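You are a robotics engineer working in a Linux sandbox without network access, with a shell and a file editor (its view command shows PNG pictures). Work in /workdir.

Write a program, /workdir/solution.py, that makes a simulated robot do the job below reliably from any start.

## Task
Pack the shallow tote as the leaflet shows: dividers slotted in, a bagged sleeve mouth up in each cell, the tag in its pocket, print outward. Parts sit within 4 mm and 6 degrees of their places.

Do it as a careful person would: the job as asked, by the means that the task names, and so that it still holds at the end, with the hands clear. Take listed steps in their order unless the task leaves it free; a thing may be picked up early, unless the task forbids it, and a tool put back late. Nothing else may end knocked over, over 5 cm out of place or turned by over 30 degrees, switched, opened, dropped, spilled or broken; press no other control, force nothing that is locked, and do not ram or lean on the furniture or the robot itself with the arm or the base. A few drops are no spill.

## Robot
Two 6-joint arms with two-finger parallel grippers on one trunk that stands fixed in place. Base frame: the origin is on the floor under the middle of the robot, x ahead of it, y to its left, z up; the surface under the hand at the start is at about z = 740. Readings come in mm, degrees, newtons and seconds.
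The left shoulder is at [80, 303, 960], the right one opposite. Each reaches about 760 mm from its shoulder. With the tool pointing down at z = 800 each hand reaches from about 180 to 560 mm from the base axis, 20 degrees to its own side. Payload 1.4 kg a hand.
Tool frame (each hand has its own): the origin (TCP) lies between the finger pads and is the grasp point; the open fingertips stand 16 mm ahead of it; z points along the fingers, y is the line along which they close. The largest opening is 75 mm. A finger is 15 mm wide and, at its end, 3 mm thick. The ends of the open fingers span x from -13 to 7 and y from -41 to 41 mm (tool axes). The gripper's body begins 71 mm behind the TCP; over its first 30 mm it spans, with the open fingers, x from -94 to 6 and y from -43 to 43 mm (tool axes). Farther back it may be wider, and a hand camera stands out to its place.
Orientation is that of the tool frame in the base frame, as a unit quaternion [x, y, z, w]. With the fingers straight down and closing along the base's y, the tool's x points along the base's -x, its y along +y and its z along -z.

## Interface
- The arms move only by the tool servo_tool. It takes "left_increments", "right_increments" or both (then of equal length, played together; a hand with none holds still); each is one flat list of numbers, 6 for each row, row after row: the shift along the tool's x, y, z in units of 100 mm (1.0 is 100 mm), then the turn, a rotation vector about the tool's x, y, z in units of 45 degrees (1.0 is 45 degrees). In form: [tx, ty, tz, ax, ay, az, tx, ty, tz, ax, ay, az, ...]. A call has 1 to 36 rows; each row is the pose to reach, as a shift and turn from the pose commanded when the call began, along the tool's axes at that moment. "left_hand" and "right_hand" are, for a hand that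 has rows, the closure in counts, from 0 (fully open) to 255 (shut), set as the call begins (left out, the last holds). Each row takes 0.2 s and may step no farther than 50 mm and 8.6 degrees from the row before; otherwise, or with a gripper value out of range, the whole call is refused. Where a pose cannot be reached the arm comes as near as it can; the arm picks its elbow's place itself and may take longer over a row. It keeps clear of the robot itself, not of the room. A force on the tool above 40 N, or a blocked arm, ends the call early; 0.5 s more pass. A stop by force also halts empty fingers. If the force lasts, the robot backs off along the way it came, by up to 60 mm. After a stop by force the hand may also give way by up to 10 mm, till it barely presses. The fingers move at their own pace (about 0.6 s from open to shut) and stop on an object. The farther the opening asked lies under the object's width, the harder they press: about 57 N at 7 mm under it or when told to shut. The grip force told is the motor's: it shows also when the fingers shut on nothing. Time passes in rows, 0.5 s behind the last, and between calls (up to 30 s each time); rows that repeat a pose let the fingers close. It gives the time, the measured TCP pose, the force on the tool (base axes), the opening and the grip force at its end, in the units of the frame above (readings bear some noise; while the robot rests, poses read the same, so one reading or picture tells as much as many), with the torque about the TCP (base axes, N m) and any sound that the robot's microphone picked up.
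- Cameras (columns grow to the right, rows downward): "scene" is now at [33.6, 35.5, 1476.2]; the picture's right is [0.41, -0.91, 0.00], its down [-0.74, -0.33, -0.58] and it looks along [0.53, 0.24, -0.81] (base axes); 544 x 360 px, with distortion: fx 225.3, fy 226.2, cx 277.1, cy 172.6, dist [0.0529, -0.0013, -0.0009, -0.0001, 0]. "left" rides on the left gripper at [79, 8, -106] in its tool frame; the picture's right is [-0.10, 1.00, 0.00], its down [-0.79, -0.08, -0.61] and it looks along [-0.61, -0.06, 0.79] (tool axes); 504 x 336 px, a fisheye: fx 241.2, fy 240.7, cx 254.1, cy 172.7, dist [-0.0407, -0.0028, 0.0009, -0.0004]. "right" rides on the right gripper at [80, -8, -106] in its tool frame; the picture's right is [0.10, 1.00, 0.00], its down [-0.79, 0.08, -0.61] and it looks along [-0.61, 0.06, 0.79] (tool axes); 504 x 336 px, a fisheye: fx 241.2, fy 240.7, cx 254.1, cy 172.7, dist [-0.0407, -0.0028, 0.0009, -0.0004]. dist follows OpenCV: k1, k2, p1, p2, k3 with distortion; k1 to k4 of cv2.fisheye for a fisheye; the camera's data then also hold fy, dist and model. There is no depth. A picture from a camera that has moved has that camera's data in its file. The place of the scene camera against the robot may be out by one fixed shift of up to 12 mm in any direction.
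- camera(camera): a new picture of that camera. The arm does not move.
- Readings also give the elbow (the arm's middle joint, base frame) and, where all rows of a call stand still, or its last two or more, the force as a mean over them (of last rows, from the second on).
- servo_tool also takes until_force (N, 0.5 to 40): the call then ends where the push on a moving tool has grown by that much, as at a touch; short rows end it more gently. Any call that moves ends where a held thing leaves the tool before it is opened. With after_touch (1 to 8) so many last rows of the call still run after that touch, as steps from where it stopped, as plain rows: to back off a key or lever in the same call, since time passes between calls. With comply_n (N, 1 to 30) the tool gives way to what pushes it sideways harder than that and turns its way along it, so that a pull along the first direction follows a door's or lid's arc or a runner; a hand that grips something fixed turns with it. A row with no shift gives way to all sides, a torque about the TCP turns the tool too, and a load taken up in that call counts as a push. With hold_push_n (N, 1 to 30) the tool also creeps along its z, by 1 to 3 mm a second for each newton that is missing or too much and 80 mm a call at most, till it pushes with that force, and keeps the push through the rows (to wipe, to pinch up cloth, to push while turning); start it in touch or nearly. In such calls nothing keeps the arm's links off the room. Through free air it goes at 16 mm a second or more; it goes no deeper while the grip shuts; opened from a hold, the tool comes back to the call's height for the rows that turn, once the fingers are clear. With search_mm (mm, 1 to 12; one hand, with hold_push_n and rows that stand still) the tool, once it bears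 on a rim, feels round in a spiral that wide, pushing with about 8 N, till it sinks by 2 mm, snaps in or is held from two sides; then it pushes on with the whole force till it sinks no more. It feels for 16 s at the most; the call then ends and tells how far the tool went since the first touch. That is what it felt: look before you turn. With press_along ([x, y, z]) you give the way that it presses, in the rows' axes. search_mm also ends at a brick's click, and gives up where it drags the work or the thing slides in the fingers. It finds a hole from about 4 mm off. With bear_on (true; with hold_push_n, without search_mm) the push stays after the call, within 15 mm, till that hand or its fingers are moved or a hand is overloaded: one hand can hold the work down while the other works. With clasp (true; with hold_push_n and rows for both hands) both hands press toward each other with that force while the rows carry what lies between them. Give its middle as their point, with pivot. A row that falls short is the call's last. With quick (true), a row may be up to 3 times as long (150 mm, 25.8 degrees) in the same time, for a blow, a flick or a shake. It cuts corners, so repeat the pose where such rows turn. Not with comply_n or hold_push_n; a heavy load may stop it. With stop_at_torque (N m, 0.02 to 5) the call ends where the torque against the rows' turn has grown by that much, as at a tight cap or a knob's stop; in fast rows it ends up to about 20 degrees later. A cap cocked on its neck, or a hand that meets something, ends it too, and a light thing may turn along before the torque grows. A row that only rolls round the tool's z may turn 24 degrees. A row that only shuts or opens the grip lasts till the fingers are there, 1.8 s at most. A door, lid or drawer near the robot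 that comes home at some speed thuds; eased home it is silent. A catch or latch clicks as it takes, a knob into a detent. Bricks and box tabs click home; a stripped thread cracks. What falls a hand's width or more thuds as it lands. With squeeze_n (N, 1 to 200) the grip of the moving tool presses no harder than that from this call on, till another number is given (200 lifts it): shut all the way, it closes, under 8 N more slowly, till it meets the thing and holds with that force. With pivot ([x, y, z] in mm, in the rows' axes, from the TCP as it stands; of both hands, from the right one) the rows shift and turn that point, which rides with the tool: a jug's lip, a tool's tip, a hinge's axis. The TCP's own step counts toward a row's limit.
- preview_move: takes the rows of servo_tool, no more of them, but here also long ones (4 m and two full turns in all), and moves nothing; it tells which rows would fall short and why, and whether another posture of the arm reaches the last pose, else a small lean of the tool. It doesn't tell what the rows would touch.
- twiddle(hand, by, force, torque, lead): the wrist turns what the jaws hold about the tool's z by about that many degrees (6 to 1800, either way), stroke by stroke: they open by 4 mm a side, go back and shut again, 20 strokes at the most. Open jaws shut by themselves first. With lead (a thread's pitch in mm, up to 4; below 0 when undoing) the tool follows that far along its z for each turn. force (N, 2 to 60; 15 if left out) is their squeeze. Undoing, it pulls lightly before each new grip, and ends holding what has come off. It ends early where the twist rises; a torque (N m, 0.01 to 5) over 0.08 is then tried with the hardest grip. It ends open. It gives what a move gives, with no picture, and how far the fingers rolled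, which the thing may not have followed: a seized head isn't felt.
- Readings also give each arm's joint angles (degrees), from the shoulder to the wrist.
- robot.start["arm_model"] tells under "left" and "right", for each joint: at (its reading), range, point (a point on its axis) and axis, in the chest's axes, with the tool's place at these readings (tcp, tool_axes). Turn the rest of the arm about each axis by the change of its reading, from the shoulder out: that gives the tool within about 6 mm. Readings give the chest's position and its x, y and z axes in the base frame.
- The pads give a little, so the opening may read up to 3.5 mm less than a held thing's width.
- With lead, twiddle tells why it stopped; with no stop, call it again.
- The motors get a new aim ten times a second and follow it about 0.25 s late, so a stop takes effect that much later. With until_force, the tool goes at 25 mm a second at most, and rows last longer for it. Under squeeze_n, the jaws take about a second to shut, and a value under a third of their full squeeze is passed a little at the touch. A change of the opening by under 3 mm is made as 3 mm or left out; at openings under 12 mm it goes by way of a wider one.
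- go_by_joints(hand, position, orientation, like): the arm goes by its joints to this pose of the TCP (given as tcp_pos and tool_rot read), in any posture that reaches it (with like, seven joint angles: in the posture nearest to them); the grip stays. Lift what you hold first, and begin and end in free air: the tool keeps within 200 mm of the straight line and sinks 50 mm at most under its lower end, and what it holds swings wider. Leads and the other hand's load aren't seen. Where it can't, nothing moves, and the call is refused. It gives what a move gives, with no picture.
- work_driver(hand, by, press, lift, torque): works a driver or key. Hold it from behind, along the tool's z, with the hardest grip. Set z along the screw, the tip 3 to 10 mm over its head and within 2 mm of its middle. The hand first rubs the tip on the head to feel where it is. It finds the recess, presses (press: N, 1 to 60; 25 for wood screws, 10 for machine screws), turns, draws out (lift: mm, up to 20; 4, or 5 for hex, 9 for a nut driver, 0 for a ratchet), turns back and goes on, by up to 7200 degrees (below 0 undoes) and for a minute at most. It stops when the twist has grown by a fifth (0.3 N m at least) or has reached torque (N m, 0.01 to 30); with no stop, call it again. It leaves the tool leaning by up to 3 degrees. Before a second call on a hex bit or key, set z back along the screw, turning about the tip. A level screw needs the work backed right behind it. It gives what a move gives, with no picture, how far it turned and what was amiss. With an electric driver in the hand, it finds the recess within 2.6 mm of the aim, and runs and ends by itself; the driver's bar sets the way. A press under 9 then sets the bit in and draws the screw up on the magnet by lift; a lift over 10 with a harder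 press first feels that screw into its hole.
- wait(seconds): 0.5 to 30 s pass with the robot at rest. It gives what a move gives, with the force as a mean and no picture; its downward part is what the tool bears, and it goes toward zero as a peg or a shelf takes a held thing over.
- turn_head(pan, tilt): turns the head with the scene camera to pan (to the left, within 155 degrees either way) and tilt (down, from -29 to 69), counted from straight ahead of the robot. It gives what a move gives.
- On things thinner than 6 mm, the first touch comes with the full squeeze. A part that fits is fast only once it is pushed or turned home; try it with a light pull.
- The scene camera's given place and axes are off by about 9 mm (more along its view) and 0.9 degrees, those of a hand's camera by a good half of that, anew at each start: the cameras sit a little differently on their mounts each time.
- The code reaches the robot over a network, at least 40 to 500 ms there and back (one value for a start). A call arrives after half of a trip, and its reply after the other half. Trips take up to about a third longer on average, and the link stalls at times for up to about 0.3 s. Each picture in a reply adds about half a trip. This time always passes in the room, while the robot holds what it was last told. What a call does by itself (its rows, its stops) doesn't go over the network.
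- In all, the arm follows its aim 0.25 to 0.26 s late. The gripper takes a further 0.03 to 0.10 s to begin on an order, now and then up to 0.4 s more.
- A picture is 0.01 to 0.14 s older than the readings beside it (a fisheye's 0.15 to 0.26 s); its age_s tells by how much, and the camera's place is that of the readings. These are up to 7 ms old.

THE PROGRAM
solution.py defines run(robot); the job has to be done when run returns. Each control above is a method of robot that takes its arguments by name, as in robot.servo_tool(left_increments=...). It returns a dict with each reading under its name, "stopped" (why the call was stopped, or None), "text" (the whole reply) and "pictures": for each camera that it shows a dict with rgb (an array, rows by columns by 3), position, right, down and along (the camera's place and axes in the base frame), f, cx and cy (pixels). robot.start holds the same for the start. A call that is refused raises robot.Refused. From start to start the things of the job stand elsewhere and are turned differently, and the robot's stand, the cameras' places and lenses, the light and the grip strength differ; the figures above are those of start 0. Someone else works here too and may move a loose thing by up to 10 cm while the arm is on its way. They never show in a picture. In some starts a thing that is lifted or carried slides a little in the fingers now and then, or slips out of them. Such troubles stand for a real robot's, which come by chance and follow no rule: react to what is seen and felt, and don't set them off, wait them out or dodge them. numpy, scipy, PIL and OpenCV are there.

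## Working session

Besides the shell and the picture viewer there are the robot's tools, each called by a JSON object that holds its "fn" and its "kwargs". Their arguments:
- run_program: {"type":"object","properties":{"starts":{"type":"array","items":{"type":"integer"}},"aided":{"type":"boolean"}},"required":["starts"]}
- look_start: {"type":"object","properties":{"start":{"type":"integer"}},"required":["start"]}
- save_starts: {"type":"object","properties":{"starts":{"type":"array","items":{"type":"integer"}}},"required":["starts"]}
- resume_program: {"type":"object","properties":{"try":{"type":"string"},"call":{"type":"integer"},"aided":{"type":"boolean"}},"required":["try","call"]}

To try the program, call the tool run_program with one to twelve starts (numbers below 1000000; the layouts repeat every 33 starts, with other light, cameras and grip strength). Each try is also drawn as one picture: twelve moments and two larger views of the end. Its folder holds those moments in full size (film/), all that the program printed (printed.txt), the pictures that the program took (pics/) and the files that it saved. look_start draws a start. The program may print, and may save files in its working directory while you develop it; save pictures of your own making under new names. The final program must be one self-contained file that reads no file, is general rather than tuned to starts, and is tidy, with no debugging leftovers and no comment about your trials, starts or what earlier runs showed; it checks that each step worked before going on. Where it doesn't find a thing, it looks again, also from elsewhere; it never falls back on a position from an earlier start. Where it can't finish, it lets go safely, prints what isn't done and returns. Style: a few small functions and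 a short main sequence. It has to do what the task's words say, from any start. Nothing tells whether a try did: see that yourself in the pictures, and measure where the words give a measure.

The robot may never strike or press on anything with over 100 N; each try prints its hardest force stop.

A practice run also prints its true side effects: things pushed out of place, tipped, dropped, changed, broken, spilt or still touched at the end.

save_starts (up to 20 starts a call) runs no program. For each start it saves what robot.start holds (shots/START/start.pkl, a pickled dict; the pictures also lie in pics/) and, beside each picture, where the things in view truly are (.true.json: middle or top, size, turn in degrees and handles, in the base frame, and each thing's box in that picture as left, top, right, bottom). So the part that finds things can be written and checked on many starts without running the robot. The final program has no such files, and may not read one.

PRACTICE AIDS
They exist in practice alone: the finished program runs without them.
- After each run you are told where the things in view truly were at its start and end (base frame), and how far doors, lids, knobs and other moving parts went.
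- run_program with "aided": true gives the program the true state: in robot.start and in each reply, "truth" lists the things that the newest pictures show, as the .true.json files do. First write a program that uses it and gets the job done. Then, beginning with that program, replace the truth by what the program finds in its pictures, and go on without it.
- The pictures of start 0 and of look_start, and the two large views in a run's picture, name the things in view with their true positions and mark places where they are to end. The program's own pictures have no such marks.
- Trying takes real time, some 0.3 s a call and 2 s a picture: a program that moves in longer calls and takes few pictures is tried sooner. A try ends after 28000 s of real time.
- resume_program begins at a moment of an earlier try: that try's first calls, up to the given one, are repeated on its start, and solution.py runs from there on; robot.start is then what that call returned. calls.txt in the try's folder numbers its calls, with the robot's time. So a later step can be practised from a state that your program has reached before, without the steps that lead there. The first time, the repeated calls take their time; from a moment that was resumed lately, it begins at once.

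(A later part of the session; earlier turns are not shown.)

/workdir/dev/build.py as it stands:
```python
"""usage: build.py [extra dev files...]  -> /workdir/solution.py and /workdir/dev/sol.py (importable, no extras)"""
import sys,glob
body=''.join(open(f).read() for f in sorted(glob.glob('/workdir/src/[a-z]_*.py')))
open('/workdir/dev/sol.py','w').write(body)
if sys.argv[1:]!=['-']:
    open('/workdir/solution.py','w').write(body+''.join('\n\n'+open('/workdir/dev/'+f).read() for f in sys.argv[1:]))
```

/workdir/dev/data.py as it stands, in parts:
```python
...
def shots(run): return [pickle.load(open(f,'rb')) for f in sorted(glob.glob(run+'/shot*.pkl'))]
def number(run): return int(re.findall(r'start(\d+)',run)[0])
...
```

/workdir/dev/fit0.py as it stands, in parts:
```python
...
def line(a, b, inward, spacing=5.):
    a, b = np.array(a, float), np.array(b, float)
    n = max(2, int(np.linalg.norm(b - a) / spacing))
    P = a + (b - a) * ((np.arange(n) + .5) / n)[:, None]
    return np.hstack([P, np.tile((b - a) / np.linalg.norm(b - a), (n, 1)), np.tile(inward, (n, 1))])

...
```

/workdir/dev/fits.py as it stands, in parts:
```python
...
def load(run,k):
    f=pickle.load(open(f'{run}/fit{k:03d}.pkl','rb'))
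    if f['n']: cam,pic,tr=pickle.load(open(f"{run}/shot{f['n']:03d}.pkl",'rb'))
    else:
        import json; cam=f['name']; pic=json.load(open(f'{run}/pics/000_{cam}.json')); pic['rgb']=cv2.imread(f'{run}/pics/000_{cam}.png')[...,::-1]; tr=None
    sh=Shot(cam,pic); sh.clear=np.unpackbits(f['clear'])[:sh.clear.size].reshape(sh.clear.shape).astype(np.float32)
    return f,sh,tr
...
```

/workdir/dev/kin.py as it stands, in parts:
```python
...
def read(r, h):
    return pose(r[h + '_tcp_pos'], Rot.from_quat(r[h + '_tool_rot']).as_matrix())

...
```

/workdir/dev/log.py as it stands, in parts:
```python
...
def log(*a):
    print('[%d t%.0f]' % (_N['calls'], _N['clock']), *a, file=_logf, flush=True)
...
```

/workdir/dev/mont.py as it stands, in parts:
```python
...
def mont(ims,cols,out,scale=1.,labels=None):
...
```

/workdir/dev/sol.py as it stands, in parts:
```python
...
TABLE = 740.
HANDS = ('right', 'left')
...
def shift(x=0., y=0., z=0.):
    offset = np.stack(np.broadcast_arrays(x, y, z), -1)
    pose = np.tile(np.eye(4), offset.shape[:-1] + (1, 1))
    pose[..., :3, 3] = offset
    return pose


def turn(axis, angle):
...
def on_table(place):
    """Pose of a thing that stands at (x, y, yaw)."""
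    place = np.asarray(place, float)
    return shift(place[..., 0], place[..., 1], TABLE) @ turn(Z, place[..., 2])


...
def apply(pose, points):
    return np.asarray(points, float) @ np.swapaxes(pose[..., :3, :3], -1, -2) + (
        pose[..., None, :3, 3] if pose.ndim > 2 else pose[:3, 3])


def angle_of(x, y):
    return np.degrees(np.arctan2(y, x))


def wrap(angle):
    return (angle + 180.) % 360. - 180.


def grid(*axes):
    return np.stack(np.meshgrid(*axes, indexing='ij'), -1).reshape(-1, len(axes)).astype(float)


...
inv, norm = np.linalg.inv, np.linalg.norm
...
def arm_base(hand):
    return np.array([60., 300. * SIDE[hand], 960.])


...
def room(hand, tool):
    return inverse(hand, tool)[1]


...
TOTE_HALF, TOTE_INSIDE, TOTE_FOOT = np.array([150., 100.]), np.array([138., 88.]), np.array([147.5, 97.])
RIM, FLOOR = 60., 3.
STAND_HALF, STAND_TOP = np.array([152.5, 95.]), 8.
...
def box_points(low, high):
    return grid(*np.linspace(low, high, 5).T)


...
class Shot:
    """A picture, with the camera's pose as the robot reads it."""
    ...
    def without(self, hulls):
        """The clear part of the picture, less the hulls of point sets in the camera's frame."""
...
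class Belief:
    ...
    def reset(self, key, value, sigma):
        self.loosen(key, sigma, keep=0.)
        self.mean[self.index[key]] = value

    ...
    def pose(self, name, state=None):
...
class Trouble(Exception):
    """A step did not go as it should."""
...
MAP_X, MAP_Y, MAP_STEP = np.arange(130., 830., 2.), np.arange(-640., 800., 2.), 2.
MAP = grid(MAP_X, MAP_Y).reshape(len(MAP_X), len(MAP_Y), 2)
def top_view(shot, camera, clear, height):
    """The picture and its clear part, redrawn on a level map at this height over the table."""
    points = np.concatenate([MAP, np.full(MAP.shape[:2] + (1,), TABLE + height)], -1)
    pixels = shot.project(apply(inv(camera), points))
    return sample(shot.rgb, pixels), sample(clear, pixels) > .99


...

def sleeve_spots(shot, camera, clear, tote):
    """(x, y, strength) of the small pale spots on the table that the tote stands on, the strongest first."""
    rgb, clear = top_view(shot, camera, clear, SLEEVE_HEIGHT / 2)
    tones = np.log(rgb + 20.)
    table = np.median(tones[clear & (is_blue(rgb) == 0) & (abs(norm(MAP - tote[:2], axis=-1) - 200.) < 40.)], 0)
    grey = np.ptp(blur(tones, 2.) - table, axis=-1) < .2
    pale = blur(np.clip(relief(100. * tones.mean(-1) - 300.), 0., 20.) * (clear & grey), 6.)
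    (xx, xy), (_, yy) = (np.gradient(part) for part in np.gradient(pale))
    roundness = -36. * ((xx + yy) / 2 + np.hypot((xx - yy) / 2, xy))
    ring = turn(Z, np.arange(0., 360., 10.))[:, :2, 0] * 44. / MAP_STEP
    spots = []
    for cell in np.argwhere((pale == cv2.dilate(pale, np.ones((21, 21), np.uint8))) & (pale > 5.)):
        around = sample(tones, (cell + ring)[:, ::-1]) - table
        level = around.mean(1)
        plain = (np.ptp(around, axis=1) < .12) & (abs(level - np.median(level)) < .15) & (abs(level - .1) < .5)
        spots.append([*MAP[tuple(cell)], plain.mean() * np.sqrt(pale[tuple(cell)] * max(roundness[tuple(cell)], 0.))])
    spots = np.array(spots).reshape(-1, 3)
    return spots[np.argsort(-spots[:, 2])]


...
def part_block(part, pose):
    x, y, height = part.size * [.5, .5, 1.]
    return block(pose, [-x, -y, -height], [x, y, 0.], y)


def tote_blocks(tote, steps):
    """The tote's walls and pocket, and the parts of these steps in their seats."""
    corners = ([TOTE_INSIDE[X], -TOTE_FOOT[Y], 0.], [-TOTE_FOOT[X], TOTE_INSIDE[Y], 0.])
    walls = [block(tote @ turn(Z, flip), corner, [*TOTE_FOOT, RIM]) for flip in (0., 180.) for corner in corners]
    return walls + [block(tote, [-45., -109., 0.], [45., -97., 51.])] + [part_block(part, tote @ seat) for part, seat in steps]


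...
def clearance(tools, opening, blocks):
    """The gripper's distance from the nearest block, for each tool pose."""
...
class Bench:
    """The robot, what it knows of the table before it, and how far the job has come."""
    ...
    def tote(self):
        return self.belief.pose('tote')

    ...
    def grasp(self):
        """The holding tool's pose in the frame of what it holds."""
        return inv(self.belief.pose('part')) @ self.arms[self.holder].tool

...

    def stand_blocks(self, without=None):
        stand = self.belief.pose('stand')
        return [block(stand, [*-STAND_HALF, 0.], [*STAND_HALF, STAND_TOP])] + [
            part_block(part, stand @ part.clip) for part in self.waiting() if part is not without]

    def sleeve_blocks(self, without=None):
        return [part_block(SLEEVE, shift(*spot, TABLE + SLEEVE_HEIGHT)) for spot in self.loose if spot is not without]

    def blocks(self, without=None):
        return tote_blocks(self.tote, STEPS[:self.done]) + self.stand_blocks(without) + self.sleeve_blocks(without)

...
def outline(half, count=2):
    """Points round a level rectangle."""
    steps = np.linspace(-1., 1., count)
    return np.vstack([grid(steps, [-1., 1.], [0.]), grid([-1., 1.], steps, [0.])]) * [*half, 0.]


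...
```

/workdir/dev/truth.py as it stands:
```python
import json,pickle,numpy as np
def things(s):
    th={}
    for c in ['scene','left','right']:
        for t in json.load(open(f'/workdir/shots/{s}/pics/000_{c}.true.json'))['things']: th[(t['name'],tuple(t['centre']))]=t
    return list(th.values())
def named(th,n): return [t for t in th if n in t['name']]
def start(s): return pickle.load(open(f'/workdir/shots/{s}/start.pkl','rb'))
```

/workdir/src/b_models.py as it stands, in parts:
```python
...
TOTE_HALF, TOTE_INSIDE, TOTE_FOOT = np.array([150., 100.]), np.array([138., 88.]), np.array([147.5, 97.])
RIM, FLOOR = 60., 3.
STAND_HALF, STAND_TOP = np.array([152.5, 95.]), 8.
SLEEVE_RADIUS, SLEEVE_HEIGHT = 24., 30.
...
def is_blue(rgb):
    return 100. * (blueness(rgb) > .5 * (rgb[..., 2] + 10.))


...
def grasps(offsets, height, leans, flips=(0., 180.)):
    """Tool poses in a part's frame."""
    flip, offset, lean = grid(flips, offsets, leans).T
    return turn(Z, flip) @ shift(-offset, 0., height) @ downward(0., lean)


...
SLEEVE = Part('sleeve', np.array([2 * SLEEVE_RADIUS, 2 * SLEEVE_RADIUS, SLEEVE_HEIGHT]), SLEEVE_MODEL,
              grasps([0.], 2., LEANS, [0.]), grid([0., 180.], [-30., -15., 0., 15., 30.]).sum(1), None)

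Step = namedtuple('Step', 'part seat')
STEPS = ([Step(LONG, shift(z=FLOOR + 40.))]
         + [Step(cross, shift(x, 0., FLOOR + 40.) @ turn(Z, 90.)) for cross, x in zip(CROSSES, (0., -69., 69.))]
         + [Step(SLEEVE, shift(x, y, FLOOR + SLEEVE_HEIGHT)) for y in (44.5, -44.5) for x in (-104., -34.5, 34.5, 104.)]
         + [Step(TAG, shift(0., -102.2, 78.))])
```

```bash
cd /workdir && python - <<'E'
import sys; sys.path.insert(0,'dev')
from sol import *
import truth,data; from data import L
for run in data.SURVEYS:
    s=data.number(run); l=L[s]
    lf=[t for c,p,tr in data.shots(run) for t in (tr['things'] if isinstance(tr,dict) else tr) if 'leaflet' in t['name']][:1]
    c=apply(on_table(l['tote']),outline(TOTE_HALF))[:,0]; st=apply(on_table(l['stand']),outline(STAND_HALF))[:,0]; S=np.array(l['sleeves'])
    print(s,'near %.0f'%min(c.min(),st.min(),S[:,0].min()-24),'tote max %.0f stand max %.0f sleeve max %.0f'%(c.max(),st.max(),S[:,0].max()+24), [(t['centre'],t['centre'][0]-96,t['yaw']) for t in lf[:1]])
E
```

```text
0 near 298 tote max 702 stand max 674 sleeve max 673 []
12 near 250 tote max 637 stand max 602 sleeve max 577 [([753.0, 242.0, 873.0], 657.0, -90.0)]
14 near 329 tote max 636 stand max 687 sleeve max 709 []
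19 near 228 tote max 448 stand max 604 sleeve max 645 []
2 near 341 tote max 679 stand max 673 sleeve max 726 []
22 near 274 tote max 662 stand max 701 sleeve max 741 []
23 near 212 tote max 531 stand max 604 sleeve max 565 []
27 near 292 tote max 650 stand max 634 sleeve max 738 []
32 near 358 tote max 698 stand max 691 sleeve max 689 []
4 near 221 tote max 520 stand max 563 sleeve max 576 [([723.0, 232.0, 873.0], 627.0, -89.0)]
8 near 224 tote max 505 stand max 582 sleeve max 570 []
```

```bash
cd /workdir && sed -i 's/^RIM, FLOOR = 60., 3./RIM, FLOOR = 60., 4./' src/b_models.py && cat > src/h_plan.py <<'E'


# ---------------------------------------------------------------- choosing how to take and to place a part

Way = namedtuple('Way', 'hand grasp seat merit')
Pick = namedtuple('Pick', 'hand grasp spot yaw merit')
ENOUGH_ROOM, AMPLE_ROOM = 12., 24.
FLAT_OPENING, SLEEVE_OPENING, WALL_OPENING = 24., 70., 32.
YAWS = np.arange(0., 360., 15.)


def loose_grip(part):
    """An opening that just frees a part."""
    return part.size[Y] + 10.


def room_over(hand, tools, height=70.):
    """The room to reach a pose and to rise from it."""
    return np.minimum(room(hand, tools), room(hand, shift(z=height) @ tools))


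def ways(bench, index):
    """The ways to do a step that keep the gripper clear of things, wherever the tote may stand."""
    part, seat = STEPS[index]
    holding = bench.holder and index == bench.done
    seats, options = seat @ turn(Z, part.turns), np.array([bench.grasp]) if holding else part.grasps
    gaps = clearance(seats[:, None] @ options, loose_grip(part), tote_blocks(np.eye(4), STEPS[:index]))
    found = []
    for hand in [bench.holder] if holding else HANDS:
        usable, merits = gaps > min(1.5, gaps.max() - 1.), 5. * np.minimum(gaps, 8.)
        if part is not SLEEVE and not holding:
            picks = bench.belief.pose('stand') @ part.clip @ options
            reach = room_over(hand, picks, 45.)
            usable &= (reach > ENOUGH_ROOM) & (clearance(picks, FLAT_OPENING, bench.stand_blocks(part)) > 2.)
            merits += np.minimum(reach, 40.)
        found += [Way(hand, options[j], seats[i], merits[i, j]) for i, j in np.argwhere(usable)]
    return found


def ranked_ways(bench):
    """The ways to do the next step with the tote where it is, the best first."""
    rated = [(room_over(way.hand, bench.tote @ way.seat @ way.grasp), way) for way in ways(bench, bench.done)]
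    rated.sort(key=lambda pair: -min(pair[0], 50.) - pair[1].merit)
    return [way for reach, way in rated if reach > ENOUGH_ROOM]


def sleeve_pick(bench, hand, grasp, spot):
    """How best to reach a sleeve's spot with this grasp, or None."""
    tools = upright_sleeve(spot, YAWS) @ grasp
    reach = room_over(hand, tools, 60.)
    if reach.max() > ENOUGH_ROOM:
        gap = clearance(tools, SLEEVE_OPENING, bench.blocks(without=spot))
        off_line = abs(wrap(YAWS - angle_of(*spot - arm_base(hand)[:2])))
        merit = np.where((reach > ENOUGH_ROOM) & (gap > 3.), np.minimum(reach, 40.) + 3. * np.minimum(gap, 15.) - .1 * off_line, -np.inf)
        if merit.max() > -np.inf:
            return Pick(hand, grasp, spot, YAWS[merit.argmax()], merit.max())


def direct_pick(bench):
    """A pick that ends in the next cell. The sleeves farthest from the sleeves' hand go first."""
    options = list({(way.hand, way.grasp.tobytes()): way for way in ranked_ways(bench)}.values())
    base = arm_base(bench.sleeves_hand())[:2]
    for least_merit in (55., 0.):
        for spot in sorted(bench.loose, key=lambda spot: -norm(spot - base)):
            picks = [sleeve_pick(bench, way.hand, way.grasp, spot) for way in options]
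            picks = [pick for pick in picks if pick and pick.merit > least_merit]
            if picks:
                return max(picks, key=lambda pick: pick.merit)


def table_picks(bench, spot):
    """The ways to take a sleeve that is only to be set down elsewhere on the table, the best first."""
    picks = [sleeve_pick(bench, hand, grasp, spot) for hand in HANDS for grasp in TABLE_GRASPS]
    return sorted(filter(None, picks), key=lambda pick: -pick.merit - 10. * pick.grasp[X, X])


def parking_place(bench, hand, grasp, near, totes):
    """How to set a held sleeve down within easy reach, clear of the tote in all these poses; or None."""
    spots = grid(np.arange(bench.front + 55., bench.back - 20., 15.), np.arange(-300., 620., 15.))
    easy = abs(norm(spots - arm_base(bench.sleeves_hand())[:2], axis=1) - 380.) < 120.
    others = np.array([spot for spot in bench.loose if spot is not near] + [[0., 0.]])
    free = np.minimum(norm(spots[:, None] - others, axis=-1).min(1) - 30., np.minimum(
        gap_to(totes, TOTE_HALF, spots).min(0), gap_to(bench.belief.pose('stand'), STAND_HALF, spots)))
    merit = 8. * np.minimum(free, 80.) - norm(spots - near, axis=1)
    for index in np.argsort(-merit):
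        place = easy[index] and free[index] > 55. and sleeve_pick(bench, hand, grasp, spots[index])
        if place:
            return place


# ---------------------------------------------------------------- choosing where to drag the tote

Drag = namedtuple('Drag', 'hand grip totes')
WALL_GRIPS = np.vstack([shift(x, y, 52.) @ turn(Z, 90. * (abs(x) > 140.)) @ grasps([0.], 0., (0., 12., 24.)) for x, y in np.vstack([
    grid([-104., 104.], [-94., 94.]), grid([-34.5, 34.5], [94.]), grid([-144., 144.], [-44., 44.])])])


def gap_to(poses, half, spots):
    """Level distances of spots from a rectangle in each of these poses."""
    beyond = abs(apply(inv(poses), np.c_[spots[:, :2], np.zeros(len(spots))])[..., :2]) - half
    return norm(np.maximum(beyond, 0.), axis=-1) + np.minimum(beyond.max(-1), 0.)


def standing_room(bench, totes, overhang=0.):
    """How far the tote is from the table's edge, the things at the back and the stand."""
    xs = apply(totes, outline(TOTE_HALF))[..., X]
    stand = gap_to(totes, TOTE_HALF, apply(bench.belief.pose('stand'), outline(STAND_HALF, 12))).min(-1)
    return np.minimum(np.minimum(xs.min(-1) - bench.front + overhang, bench.back + 8. - xs.max(-1)), stand - 22.)


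def in_reach(bench, index, totes, margin):
    """Whether a step can be done with the tote in each of these poses."""
    choosing_sleeve = STEPS[index].part is SLEEVE and not (bench.holder and index == bench.done)
    reached = np.zeros(len(totes), bool)
    for way in ways(bench, index):
        if not choosing_sleeve or way.hand == bench.sleeves_hand():
            reached[~reached] = room_over(way.hand, totes[~reached] @ (way.seat @ way.grasp)) > margin
    return reached


def sleeves_in_the_way(bench, totes):
    """For each path of the tote, which of the loose sleeves it comes too near."""
    spots = np.array(bench.loose).reshape(-1, 2)
    needed = np.minimum(gap_to(bench.tote, TOTE_HALF, spots) - 2., SLEEVE_RADIUS + 22.)
    return gap_to(totes, TOTE_HALF, spots).min(-2) < needed


def best_drag(bench, totes):
    """The hand and the grip on a wall that take the tote farthest along a path."""
    free_hands = [hand for hand in HANDS if hand != bench.holder]
    tools = totes[:, None] @ WALL_GRIPS
    gap = np.minimum(clearance(tools[0], WALL_OPENING, bench.blocks()), clearance(tools, WALL_OPENING, bench.stand_blocks()).min(0))
    reach = np.minimum.accumulate([room_over(hand, tools, 50.) for hand in free_hands], axis=1) * (gap > 2.5)
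    length = (reach > ENOUGH_ROOM).sum(1)
    hand, grip = np.unravel_index((100. * length + np.clip(reach[:, -1], 0., 40.) + np.minimum(gap, 10.)).argmax(), length.shape)
    return Drag(free_hands[hand], WALL_GRIPS[grip], totes[:length[hand, grip]])


def plan_drag(bench):
    """A drag toward the place where the most of the next steps can be done for the least work."""
    changes = grid(np.arange(-210., 211., 15.), np.arange(-240., 241., 15.), np.arange(-97.5, 98., 7.5))
    changes = changes[standing_room(bench, on_table(bench.belief['tote'] + changes)) > 0.]
    worth, alive = np.zeros(len(changes)), np.ones(len(changes), bool)
    for index in range(bench.done, len(STEPS)):
        alive[alive] = in_reach(bench, index, on_table(bench.belief['tote'] + changes[alive]), AMPLE_ROOM)
        worth += 60. * alive
    changes, worth = changes[worth > 0], (worth + 200. * alive)[worth > 0]
    paths = on_table(bench.belief['tote'] + changes[:, None] * np.linspace(0., 1., 17)[:, None])
    clear = standing_room(bench, paths, 25.).min(1) > min(standing_room(bench, bench.tote, 25.) - 2., 0.)
    effort = [120. if table_picks(bench, spot) and not bench.holder else 1e4 for spot in bench.loose]
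    worth -= norm(changes[:, :2], axis=1) + 2.5 * abs(changes[:, 2]) + sleeves_in_the_way(bench, paths) @ np.array(effort)
    ranked = [index for index in np.argsort(-worth) if clear[index] and worth[index] > -5e3]
    for index in ranked[:60]:
        drag = best_drag(bench, paths[index])
        if len(drag.totes) > 5:
            return drag
    raise Trouble('the tote cannot be brought within reach')
E
python - <<'E'
p='/workdir/src/f_bench.py'; s=open(p).read()
s=s.replace("part_block(SLEEVE, shift(*spot, TABLE + SLEEVE_HEIGHT))","part_block(SLEEVE, upright_sleeve(spot))")
s=s.replace('''    def stand_blocks(''','''    def sleeves_hand(self):
        """The hand on whose side the sleeves lie."""
        return 'left' if sum(spot[Y] for spot in self.loose) >= 0. else 'right'

    def stand_blocks(''')
open(p,'w').write(s)
p='/workdir/src/b_models.py'; s=open(p).read()
s=s.replace('''
Step = namedtuple''','''TABLE_GRASPS = grasps([0.], 2., (0., 12., 25., 36., 46.), [0.])

Step = namedtuple''')
s+='''

def upright_sleeve(spot, yaw=0.):
    return shift(*spot[:2], TABLE + SLEEVE_HEIGHT) @ turn(Z, yaw)
'''
open(p,'w').write(s)
E
python dev/build.py - && cat > dev/simplan.py <<'E'
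"""Offline walk through the planner. usage: simplan.py first last [perturb seed]"""
import sys,time; sys.path.insert(0,'/workdir/dev')
import sol; from sol import *
import truth; from data import L
np.set_printoptions(precision=0,suppress=True,linewidth=200)
class R: pass
def make(s,rng=None):
    r=R(); r.start=truth.start(s); b=Bench(r); l=L[s]
    b.belief.reset('tote',l['tote'],[1,1,1]); b.belief.reset('stand',l['stand'],[1,1,1]); b.loose=[np.array(p,float) for p in l['sleeves']]
    c=apply(b.tote,outline(TOTE_HALF))[:,0]; near=min(c.min(),apply(b.belief.pose('stand'),outline(STAND_HALF))[:,0].min(),min(p[0] for p in b.loose)-24)
    b.front=max([f for f in (140,185,232,280,330) if f<near+4]); b.back=c.max()
    if rng is not None:
        for _ in range(200):
            t=np.array(l['tote'])+rng.uniform(-1,1,3)*[70,70,12]; T=on_table(t)
            if standing_room(b,T)>-12 and gap_to(T,TOTE_HALF,np.array(b.loose)).min()>30: b.belief.reset('tote',t,[1,1,1]); break
    return b
def park(b,spot,totes):
    for pick in table_picks(b,spot):
        place=parking_place(b,pick.hand,pick.grasp,spot,totes)
        if place:
            b.loose=[p for p in b.loose if p is not spot]+[place.spot]; return f'P{pick.hand[0]}{np.degrees(np.arccos(-pick.grasp[0,0])):.0f}'
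    raise Trouble('no parking')
def walk(b,rng):
    out=[]
    while b.done<13:
        for k in range(12):
            if in_reach(b,b.done,b.tote[None],ENOUGH_ROOM)[0]: break
            d=plan_drag(b); hit=sleeves_in_the_way(b,d.totes)
            if hit.any(): out.append(park(b,b.loose[hit.argmax()],d.totes))
            else:
                e=d.totes[-1]; t=np.r_[e[:2,3],angle_of(*e[:2,0])]; old=b.belief['tote']; b.belief.reset('tote',t+rng.normal(size=3)*[3,3,1.5],[1,1,1])
                out.append(f'D{d.hand[0]}{len(d.totes)}({t[0]-old[0]:.0f},{t[1]-old[1]:.0f},{wrap(t[2]-old[2]):.0f})')
        else: raise Trouble('drag loop '+' '.join(out))
        if STEPS[b.done].part is SLEEVE:
            p=direct_pick(b)
            if not p:
                out.append('R'+park(b,b.loose[0],b.tote[None])); p=direct_pick(b)
                if not p: raise Trouble('no pick '+' '.join(out))
            b.loose=[q for q in b.loose if q is not p.spot]; out.append('s' if p.hand=='left' else 'S')
        else: out.append('f' if ranked_ways(b)[0].hand=='right' else 'F')
        b.done+=1
    return ' '.join(out)
if __name__=='__main__':
    for s in range(int(sys.argv[1]),int(sys.argv[2])):
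        rng=np.random.default_rng(s+100*int((sys.argv[3:] or [0])[0])); t0=time.time(); b=make(s,rng if sys.argv[3:] else None)
        try: o=walk(b,rng)
        except Trouble as t: o=f'FAIL at {b.done}: {t} tote {b.belief["tote"]} loose {np.array(b.loose).tolist()}'
        print(s,o,'%.0fs'%(time.time()-t0),flush=True)
E
export OMP_NUM_THREADS=1; python dev/simplan.py 0 17 > /tmp/s1 2>&1 & python dev/simplan.py 17 33 > /tmp/s2 2>&1; wait; cat /tmp/s1 /tmp/s2
```

```text
0 Dl17(-30,-90,15) f Pr46 Dr17(-45,60,-38) f f f s s s s s s s RPl46 s Dr17(-15,0,98) f 2s
1 f f f f s s s s s s s s f 0s
2 Dr17(-15,-15,8) f f f Pl46 Dl17(-15,90,-68) f s s s s s s RPl46 s RPl46 s f 2s
3 F Pl12 Dr17(-60,-30,15) f f f s s s s s s s RPl46 s f 2s
4 F f Pr46 Dr17(-30,-15,22) f f s s s s s S s s f 1s
5 f f f Dr17(-75,30,-8) f s s s s s S s Dr17(30,90,-38) RPl46 s f 1s
6 F f f Pr46 Dr17(-15,-30,8) f s s s s S s s s Dl17(-75,15,-60) f 2s
7 f f f f s s Pr46 Dr17(-120,15,0) s s s S s RPl46 s f 1s
8 f f Pl36 Dr17(-45,15,15) f f s s s s s s s s f 1s
9 f f f f s s Pl36 Dr17(-15,120,0) s s s s s s f 1s
10 Pl46 Dr17(-120,0,0) f f f f s s s s s s s RPl46 s Dr17(30,-30,-45) f 2s
11 Pr46 Dr17(-45,-45,15) f f f f s s s s s s RPl46 s RPl46 s f 1s
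12 f f Dr17(-45,-15,-15) f f s s s s s s s s Dl17(-45,105,75) f 1s
13 f f f Pl25 Dr17(-90,30,15) f s s s s s s RPl46 s RPl46 s Dr17(-15,-45,0) f 2s
14 FAIL at 12: the tote cannot be brought within reach tote [449.  70.  88.] loose [] 2s
15 f f f f s s s s s s s S f 0s
16 f f f Pl46 Dl17(-120,75,-68) f s s s s s s RPl46 s RPl46 s f 2s
17 f f f f s s s s s s s RPl36 s f 0s
18 f f f f s s Pl36 Dr17(-75,75,22) s s s s S RPl46 s f 2s
19 FAIL at 12: the tote cannot be brought within reach tote [337. 107.  95.] loose [] 1s
20 f f f Pl46 Dr17(-45,60,0) f s s s s s s s Dr17(0,60,0) s f 2s
21 f f Dr17(-60,-45,-15) f f s s s S s s RPl46 s RPl46 s f 1s
22 Pr46 Dr17(-135,-45,22) f f f f s s s s s RPl46 s RPl46 s RPl46 s f 2s
23 F f Dr17(-30,0,0) f f s s s s s s s s Dl17(0,90,68) F 1s
24 f f f f S s s Dr17(-15,30,-8) s s s s S Dr17(-30,-30,30) f 1s
25 f f Dr17(-45,-30,-8) f f s s s s s s s s f 1s
26 f f f f s s s Dr17(-45,45,0) s s s s s f 1s
27 FAIL at 10: no parking tote [436.  61. 111.] loose [[714.0, 460.0], [629.0, 398.0]] 1s
28 f f f Pl46 Dr17(-105,0,-15) f s s s s s s s s f 2s
29 f f Dr17(-75,60,52) f f s s s s s s s s f 1s
30 F f f f s s s s s s RPl46 s RPl46 s f 0s
31 F f f f s s s s s s s RPl46 s Dl17(0,0,75) F 1s
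32 Dr17(-75,-45,22) f f f f s s Pl36 Dr17(-45,90,-8) s s s s RPl46 s RPl46 s f 2s
```

```bash
cd /workdir && python - <<'E'
import sys; sys.path.insert(0,'dev')
from sol import *
import truth,data; from data import L; from mont import mont
ims=[];lab=[]
for run in data.SURVEYS:
    s=data.number(run); l=L[s]; c,p,_=data.shots(run)[0]; sh=Shot(c,p)
    rgb,cl=top_view(sh,sh.told,sh.clear,0.); im=np.ascontiguousarray(rgb[...,::-1].astype(np.uint8))
    cc=apply(on_table(l['tote']),outline(TOTE_HALF))[:,0].max(); S=np.array(l['sleeves'])
    for x,col in ((cc,(255,255,0)),(S[:,0].max()+24,(0,0,255))): cv2.line(im,(0,int((x-130)/2)),(719,int((x-130)/2)),col,1)
    ims.append(im[::-1,::-1].copy()); lab.append(s)
mont(ims,3,'/tmp/a.png',.7,lab)
E
```

```text
(no output)
```

View /tmp/a.png

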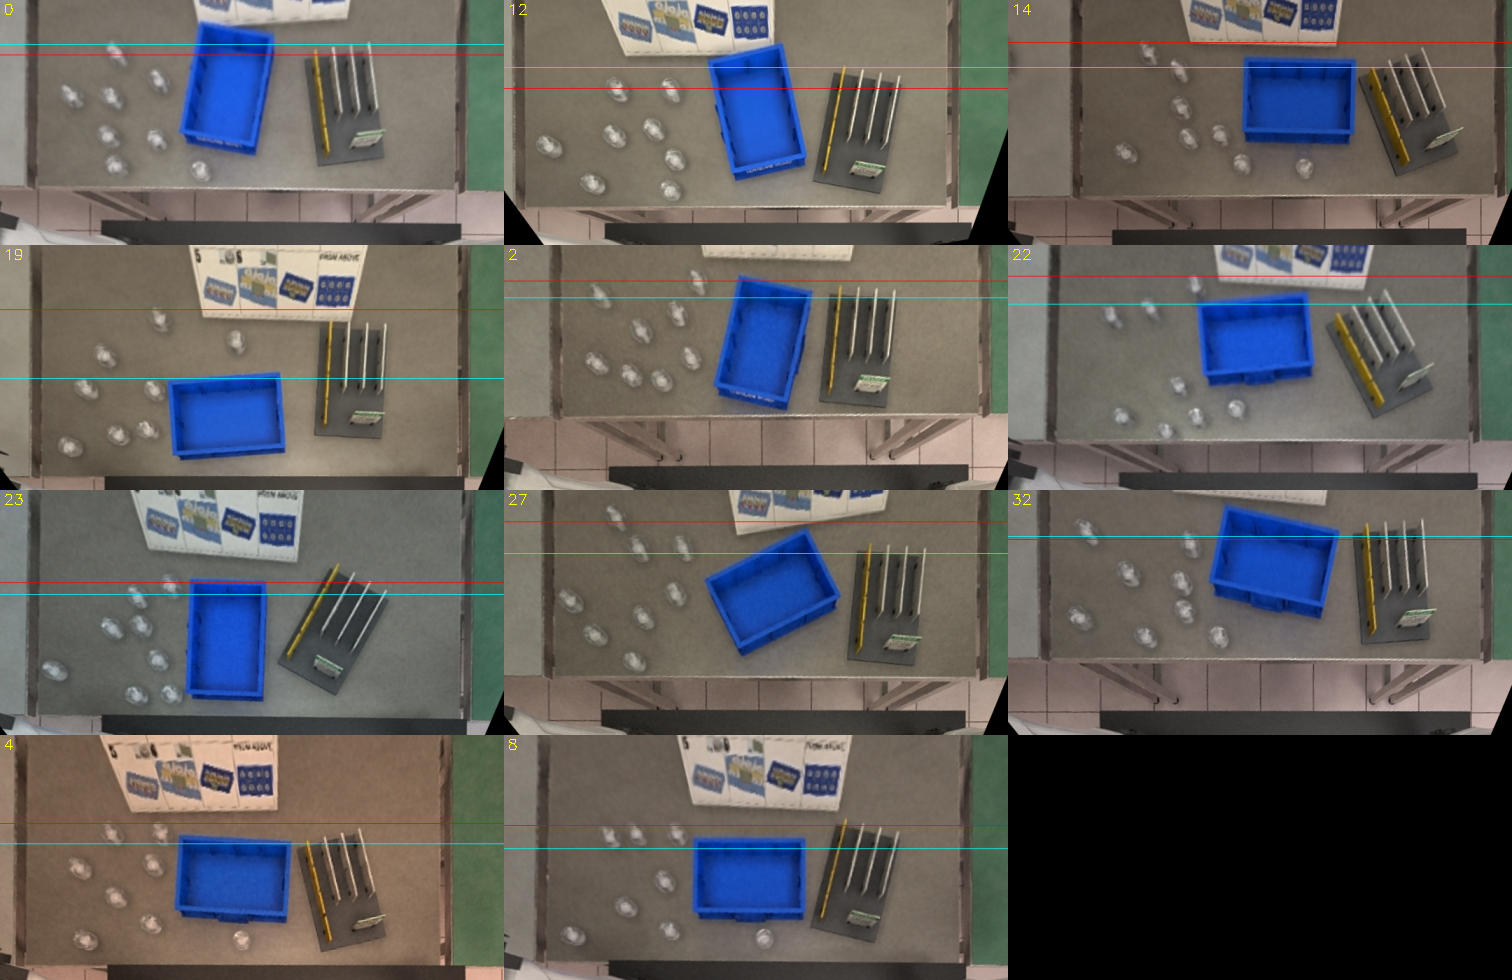

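```bash
cd /workdir && python - <<'E'
p='/workdir/src/e_find.py'; s=open(p).read()
s=s.replace('''def sleeve_spots(''','''def table_tones(tones, clear, tote):
    """The table's colour round the tote, in a map of log colours."""
    return np.median(tones[clear & (np.ptp(tones, axis=-1) < .7) & (abs(norm(MAP - tote[:2], axis=-1) - 200.) < 40.)], 0)


def leaflet_front(shot, camera, tote):
    """The least x of the large pale patches behind the tote, or 0."""
    rgb, clear = top_view(shot, camera, shot.clear, 0.)
    tones = np.log(rgb + 20.)
    pale = clear & (MAP[..., X] > tote[X]) & ((tones - table_tones(tones, clear, tote)).min(-1) > .22)
    _, _, boxes, _ = cv2.connectedComponentsWithStats(pale.astype(np.uint8))
    return min([MAP_X[row] for _, row, width, _, area in boxes[1:] if width * MAP_STEP > 200. and area > 1000], default=0.)


def sleeve_spots(''')
s=s.replace("table = np.median(tones[clear & (is_blue(rgb) == 0) & (abs(norm(MAP - tote[:2], axis=-1) - 200.) < 40.)], 0)","table = table_tones(tones, clear, tote)")
open(p,'w').write(s)
p='/workdir/src/b_models.py'; s=open(p).read()
s=s.replace("TABLE_GRASPS = grasps([0.], 2., (0., 12., 25., 36., 46.), [0.])","TABLE_GRASPS = np.vstack([SLEEVE.grasps, grasps([6.], 2., (35., 44., 51.), [0.])])")
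open(p,'w').write(s)
p='/workdir/src/h_plan.py'; s=open(p).read()
s=s.replace("key=lambda pick: -pick.merit - 10. * pick.grasp[X, X])","key=lambda pick: -pick.merit + 60. * pick.grasp[Z, Z])")
s=s.replace('''def parking_place(''','''def parking_place(''')
open(p,'w').write(s)
E
python dev/build.py - && python - <<'E'
import sys; sys.path.insert(0,'dev')
from sol import *
import truth,data,pickle; from data import L
for run in data.SURVEYS:
    s=data.number(run); l=L[s]; c,p,_=data.shots(run)[0]; sh=Shot(c,p)
    print(s,leaflet_front(sh,sh.told,np.array(l['tote'])),end='; ')
print(); B=[]
for s in range(33):
    l=L[s]; sh=Shot('scene',truth.start(s)['pictures']['scene']); B.append(leaflet_front(sh,sh.told,np.array(l['tote'])))
    print(s,B[-1],round(apply(on_table(l['tote']),outline(TOTE_HALF))[:,0].max()),end='; ')
pickle.dump(B,open('dev/backs.pkl','wb'))
E
```

```text
0 760.0; 12 670.0; 14 698.0; 19 424.0; 2 784.0; 22 704.0; 23 626.0; 27 702.0; 32 786.0; 4 610.0; 8 612.0; 
0 762.0 702; 1 396.0 454; 2 784.0 679; 3 576.0 555; 4 412.0 520; 5 508.0 667; 6 470.0 531; 7 540.0 586; 8 406.0 505; 9 532.0 523; 10 738.0 664; 11 666.0 555; 12 672.0 637; 13 510.0 663; 14 698.0 636; 15 570.0 470; 16 762.0 699; 17 660.0 536; 18 698.0 640; 19 430.0 448; 20 750.0 649; 21 474.0 586; 22 700.0 662; 23 628.0 531; 24 452.0 519; 25 664.0 594; 26 582.0 636; 27 700.0 650; 28 572.0 638; 29 556.0 665; 30 700.0 620; 31 414.0 573; 32 570.0 698; 
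```

```bash
cd /workdir && python - <<'E'
p='/workdir/src/e_find.py'; s=open(p).read()
a=s.index("def table_tones"); b=s.index("def sleeve_spots")
s=s[:a]+'''def leaflet_front(shot, camera, clear, tote):
    """The least x of the long edges behind the tote at which something pale begins, or 0."""
    rgb, clear = top_view(shot, camera, clear, 0.)
    tones = np.log(rgb + 20.)
    steps = (np.roll(tones, -3, 0) - np.roll(tones, 3, 0)).min(-1)
    edges = (steps > .18) & np.roll(clear, -3, 0) & np.roll(clear, 3, 0) & (MAP[..., X] > tote[X]) & (abs(MAP[..., Y] - tote[Y]) < 350.)
    boxes = cv2.connectedComponentsWithStats(edges.astype(np.uint8))[2][1:]
    return min([MAP_X[row] for _, row, width, _, _ in boxes if width * MAP_STEP > 120.], default=0.)


'''+s[b:]
s=s.replace("table = table_tones(tones, clear, tote)","table = np.median(tones[clear & (is_blue(rgb) == 0) & (abs(norm(MAP - tote[:2], axis=-1) - 200.) < 40.)], 0)")
open(p,'w').write(s)
E
python dev/build.py - && python - <<'E'
import sys; sys.path.insert(0,'dev')
from sol import *
import truth,data,pickle; from data import L
def f(sh,l):
    st = apply(on_table(l['stand']), box_points([*-STAND_HALF - 5., 0.], [*STAND_HALF + 5., 48.]))
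    to = apply(on_table(l['tote']), box_points([*-TOTE_HALF, 0.], [*TOTE_HALF, RIM]))
    return leaflet_front(sh,sh.told,sh.without([apply(inv(sh.told),p) for p in (st,to)]),np.array(l['tote']))
for run in data.SURVEYS:
    s=data.number(run); l=L[s]; c,p,_=data.shots(run)[0]; sh=Shot(c,p)
    print(s,f(sh,l),end='; ')
print(); B=[]
for s in range(33):
    l=L[s]; sh=Shot('scene',truth.start(s)['pictures']['scene']); B.append(f(sh,l))
    print(s,B[-1],round(apply(on_table(l['tote']),outline(TOTE_HALF))[:,0].max()),end='; ')
pickle.dump(B,open('dev/backs.pkl','wb'))
E
sed -i 's/b.back=c.max()/b.back=max(c.max(),BACKS[s]-25)/; s/^class R: pass/import pickle; BACKS=pickle.load(open("\/workdir\/dev\/backs.pkl","rb"))\nclass R: pass/' dev/simplan.py
export OMP_NUM_THREADS=1; python dev/simplan.py 0 17 > /tmp/s1 2>&1 & python dev/simplan.py 17 33 > /tmp/s2 2>&1; wait; echo; cat /tmp/s1 /tmp/s2
```

```text
0 756.0; 12 664.0; 14 698.0; 19 608.0; 2 778.0; 22 0.0; 23 618.0; 27 694.0; 32 778.0; 4 602.0; 8 608.0; 
0 758.0 702; 1 590.0 454; 2 776.0 679; 3 686.0 555; 4 602.0 520; 5 0.0 667; 6 0.0 531; 7 674.0 586; 8 614.0 505; 9 614.0 523; 10 730.0 664; 11 608.0 555; 12 664.0 637; 13 664.0 663; 14 696.0 636; 15 606.0 470; 16 754.0 699; 17 652.0 536; 18 688.0 640; 19 612.0 448; 20 740.0 649; 21 698.0 586; 22 688.0 662; 23 620.0 531; 24 664.0 519; 25 658.0 594; 26 688.0 636; 27 692.0 650; 28 696.0 638; 29 700.0 665; 30 692.0 620; 31 654.0 573; 32 780.0 698; 
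0 Dl17(-30,-90,15) f Pl0 Dr17(-45,60,-38) f f f s s s s s s s RPl44 s Dr17(-15,0,98) f 2s
1 f f f f s s s s s s s s f 0s
2 Dr17(-15,-15,8) f f f Pl0 Dl17(-15,90,-68) f s s s s s s RPl51 s RPl51 s f 2s
3 F Pl9 Dr17(-30,-30,22) f f f s s s s s s s RPl35 s f 2s
4 F f Pl9 Dr17(-30,-15,22) f f s s s s s S s s f 2s
5 f f f Dr17(-75,30,-8) f s s s s s S s Dr17(30,90,-38) RPl44 s f 1s
6 F f f Pl9 Dr17(-15,-30,8) f s s s s S s s s Dl17(-75,15,-60) f 2s
7 f f f f s s Pl0 Dr17(-120,15,0) s s s S s RPl51 s f 2s
8 f f Dr17(0,15,22) f f s s s s s s S s f 1s
9 f f f f s s Pl0 Dr17(-15,120,0) s s s s s s f 2s
10 Pl9 Dr17(-120,0,0) f f f f s s s s s s s RPl35 s Dr17(30,-30,-45) f 2s
11 Pl0 Dr17(-45,-45,15) f f f f s s s s s s RPl35 s RPl44 s f 2s
12 f f Dr17(-45,-15,-15) f f s s s s s s s s Dl17(-45,105,75) f 1s
13 f f f Pl0 Dr17(-90,30,15) f s s s s s s RPl35 s RPl35 s Dr17(-15,-45,0) f 2s
14 f f f f Pl9 Dr17(-15,105,0) s s s s Pl9 Dl17(-60,0,0) s s s RPl44 s Dr17(60,-15,-75) f 3s
15 f f f f s s s s s s s S f 0s
16 f f f Pl0 Dl17(-120,75,-68) f s s s s s s RPl44 s RPl35 s f 2s
17 f f f f s s s s s s s RPl35 s f 0s
18 f f f f s s Pl0 Dr17(-75,75,22) s s s s S RPl35 s f 2s
19 f f f Dr17(0,-45,0) f s s s s s s s s Dl17(30,15,-60) f 1s
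20 f f f Pl0 Dr17(-45,60,0) f s s s s s s s Dr17(0,60,0) s f 2s
21 f f Dr17(-60,-45,-15) f f s s s S s s RPl44 s RPl35 s f 1s
22 Pl0 Dr17(-135,-45,22) f f f f s s s s s RPl44 s RPl51 s RPl44 s f 2s
23 F f Dr17(-30,0,0) f f s s s s s s s s Dl17(0,90,68) F 1s
24 f f f f S s s Dr17(-15,30,-8) s s s s S Dr17(15,0,30) f 2s
25 f f Dr17(-45,-30,-8) f f s s s s s s s s f 1s
26 f f f f s s s Dr17(-45,45,0) s s s s s f 1s
27 Dr17(-60,30,-8) f f f f s s s s s s RPl51 s RPl35 s Dr17(30,-30,-68) f 1s
28 f f f Pl0 Dr17(-105,0,-15) f s s s s s s s s f 2s
29 f f Dr17(-75,60,52) f f s s s s s s s s f 1s
30 F f f f s s s s s s RPl44 s RPl35 s f 0s
31 F f f f s s s s s s s RPl35 s Dl17(0,0,75) F 1s
32 Dr17(-75,-45,22) f f f f s s Pl0 Dr17(-45,90,-8) s s s s RPl35 s RPl51 s f 2s
```

```bash
cd /workdir && python - <<'E'
import pickle
c,p,t=pickle.load(open('runs/009_start1/shot026.pkl','rb'))
print(type(t), [x for x in (t if isinstance(t,list) else t['things']) if 'long' in x['name'] or 'tote' in x['name']])
E
sed -n 1,12p runs/009_start1/calls.txt | cut -c1-200; grep -c REPLY runs/009_start1/log.txt; grep REPLY runs/009_start1/log.txt | head -3 | cut -c1-400
```

```text
<class 'list'> [{'name': 'shallow blue tote', 'centre': [337.0, 40.0, 770.0], 'size': [300.0, 208.0, 60.0], 'yaw': -95.0, 'tilt': 0, 'foot_top_z': [740.0, 800.0]}, {'name': 'long divider', 'centre': [342.0, 40.0, 817.0], 'size': [274.0, 4.0, 40.0], 'yaw': 84.0, 'tilt': 2, 'foot_top_z': [793.0, 841.0]}, {'name': 'green tote tag', 'centre': [297.0, -311.0, 783.0], 'size': [74.0, 3.0, 70.0], 'yaw': -100.0, 'tilt': 0, 'foot_top_z': [748.0, 818.0]}, {'name': 'tote leaflet', 'centre': [742.0, -28.0, 873.0], 'size': [420.0, 193.0, 265.0], 'yaw': -89.0, 'tilt': 0, 'foot_top_z': [740.0, 1005.0]}]
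1 5.0 s servo_tool
2 9.0 s servo_tool
3 10.4 s turn_head
4 10.7 s camera
5 16.8 s servo_tool
6 17.1 s camera
7 24.9 s servo_tool
8 25.2 s camera
9 27.1 s servo_tool
10 33.1 s servo_tool
11 33.4 s camera
12 35.3 s servo_tool
0
```

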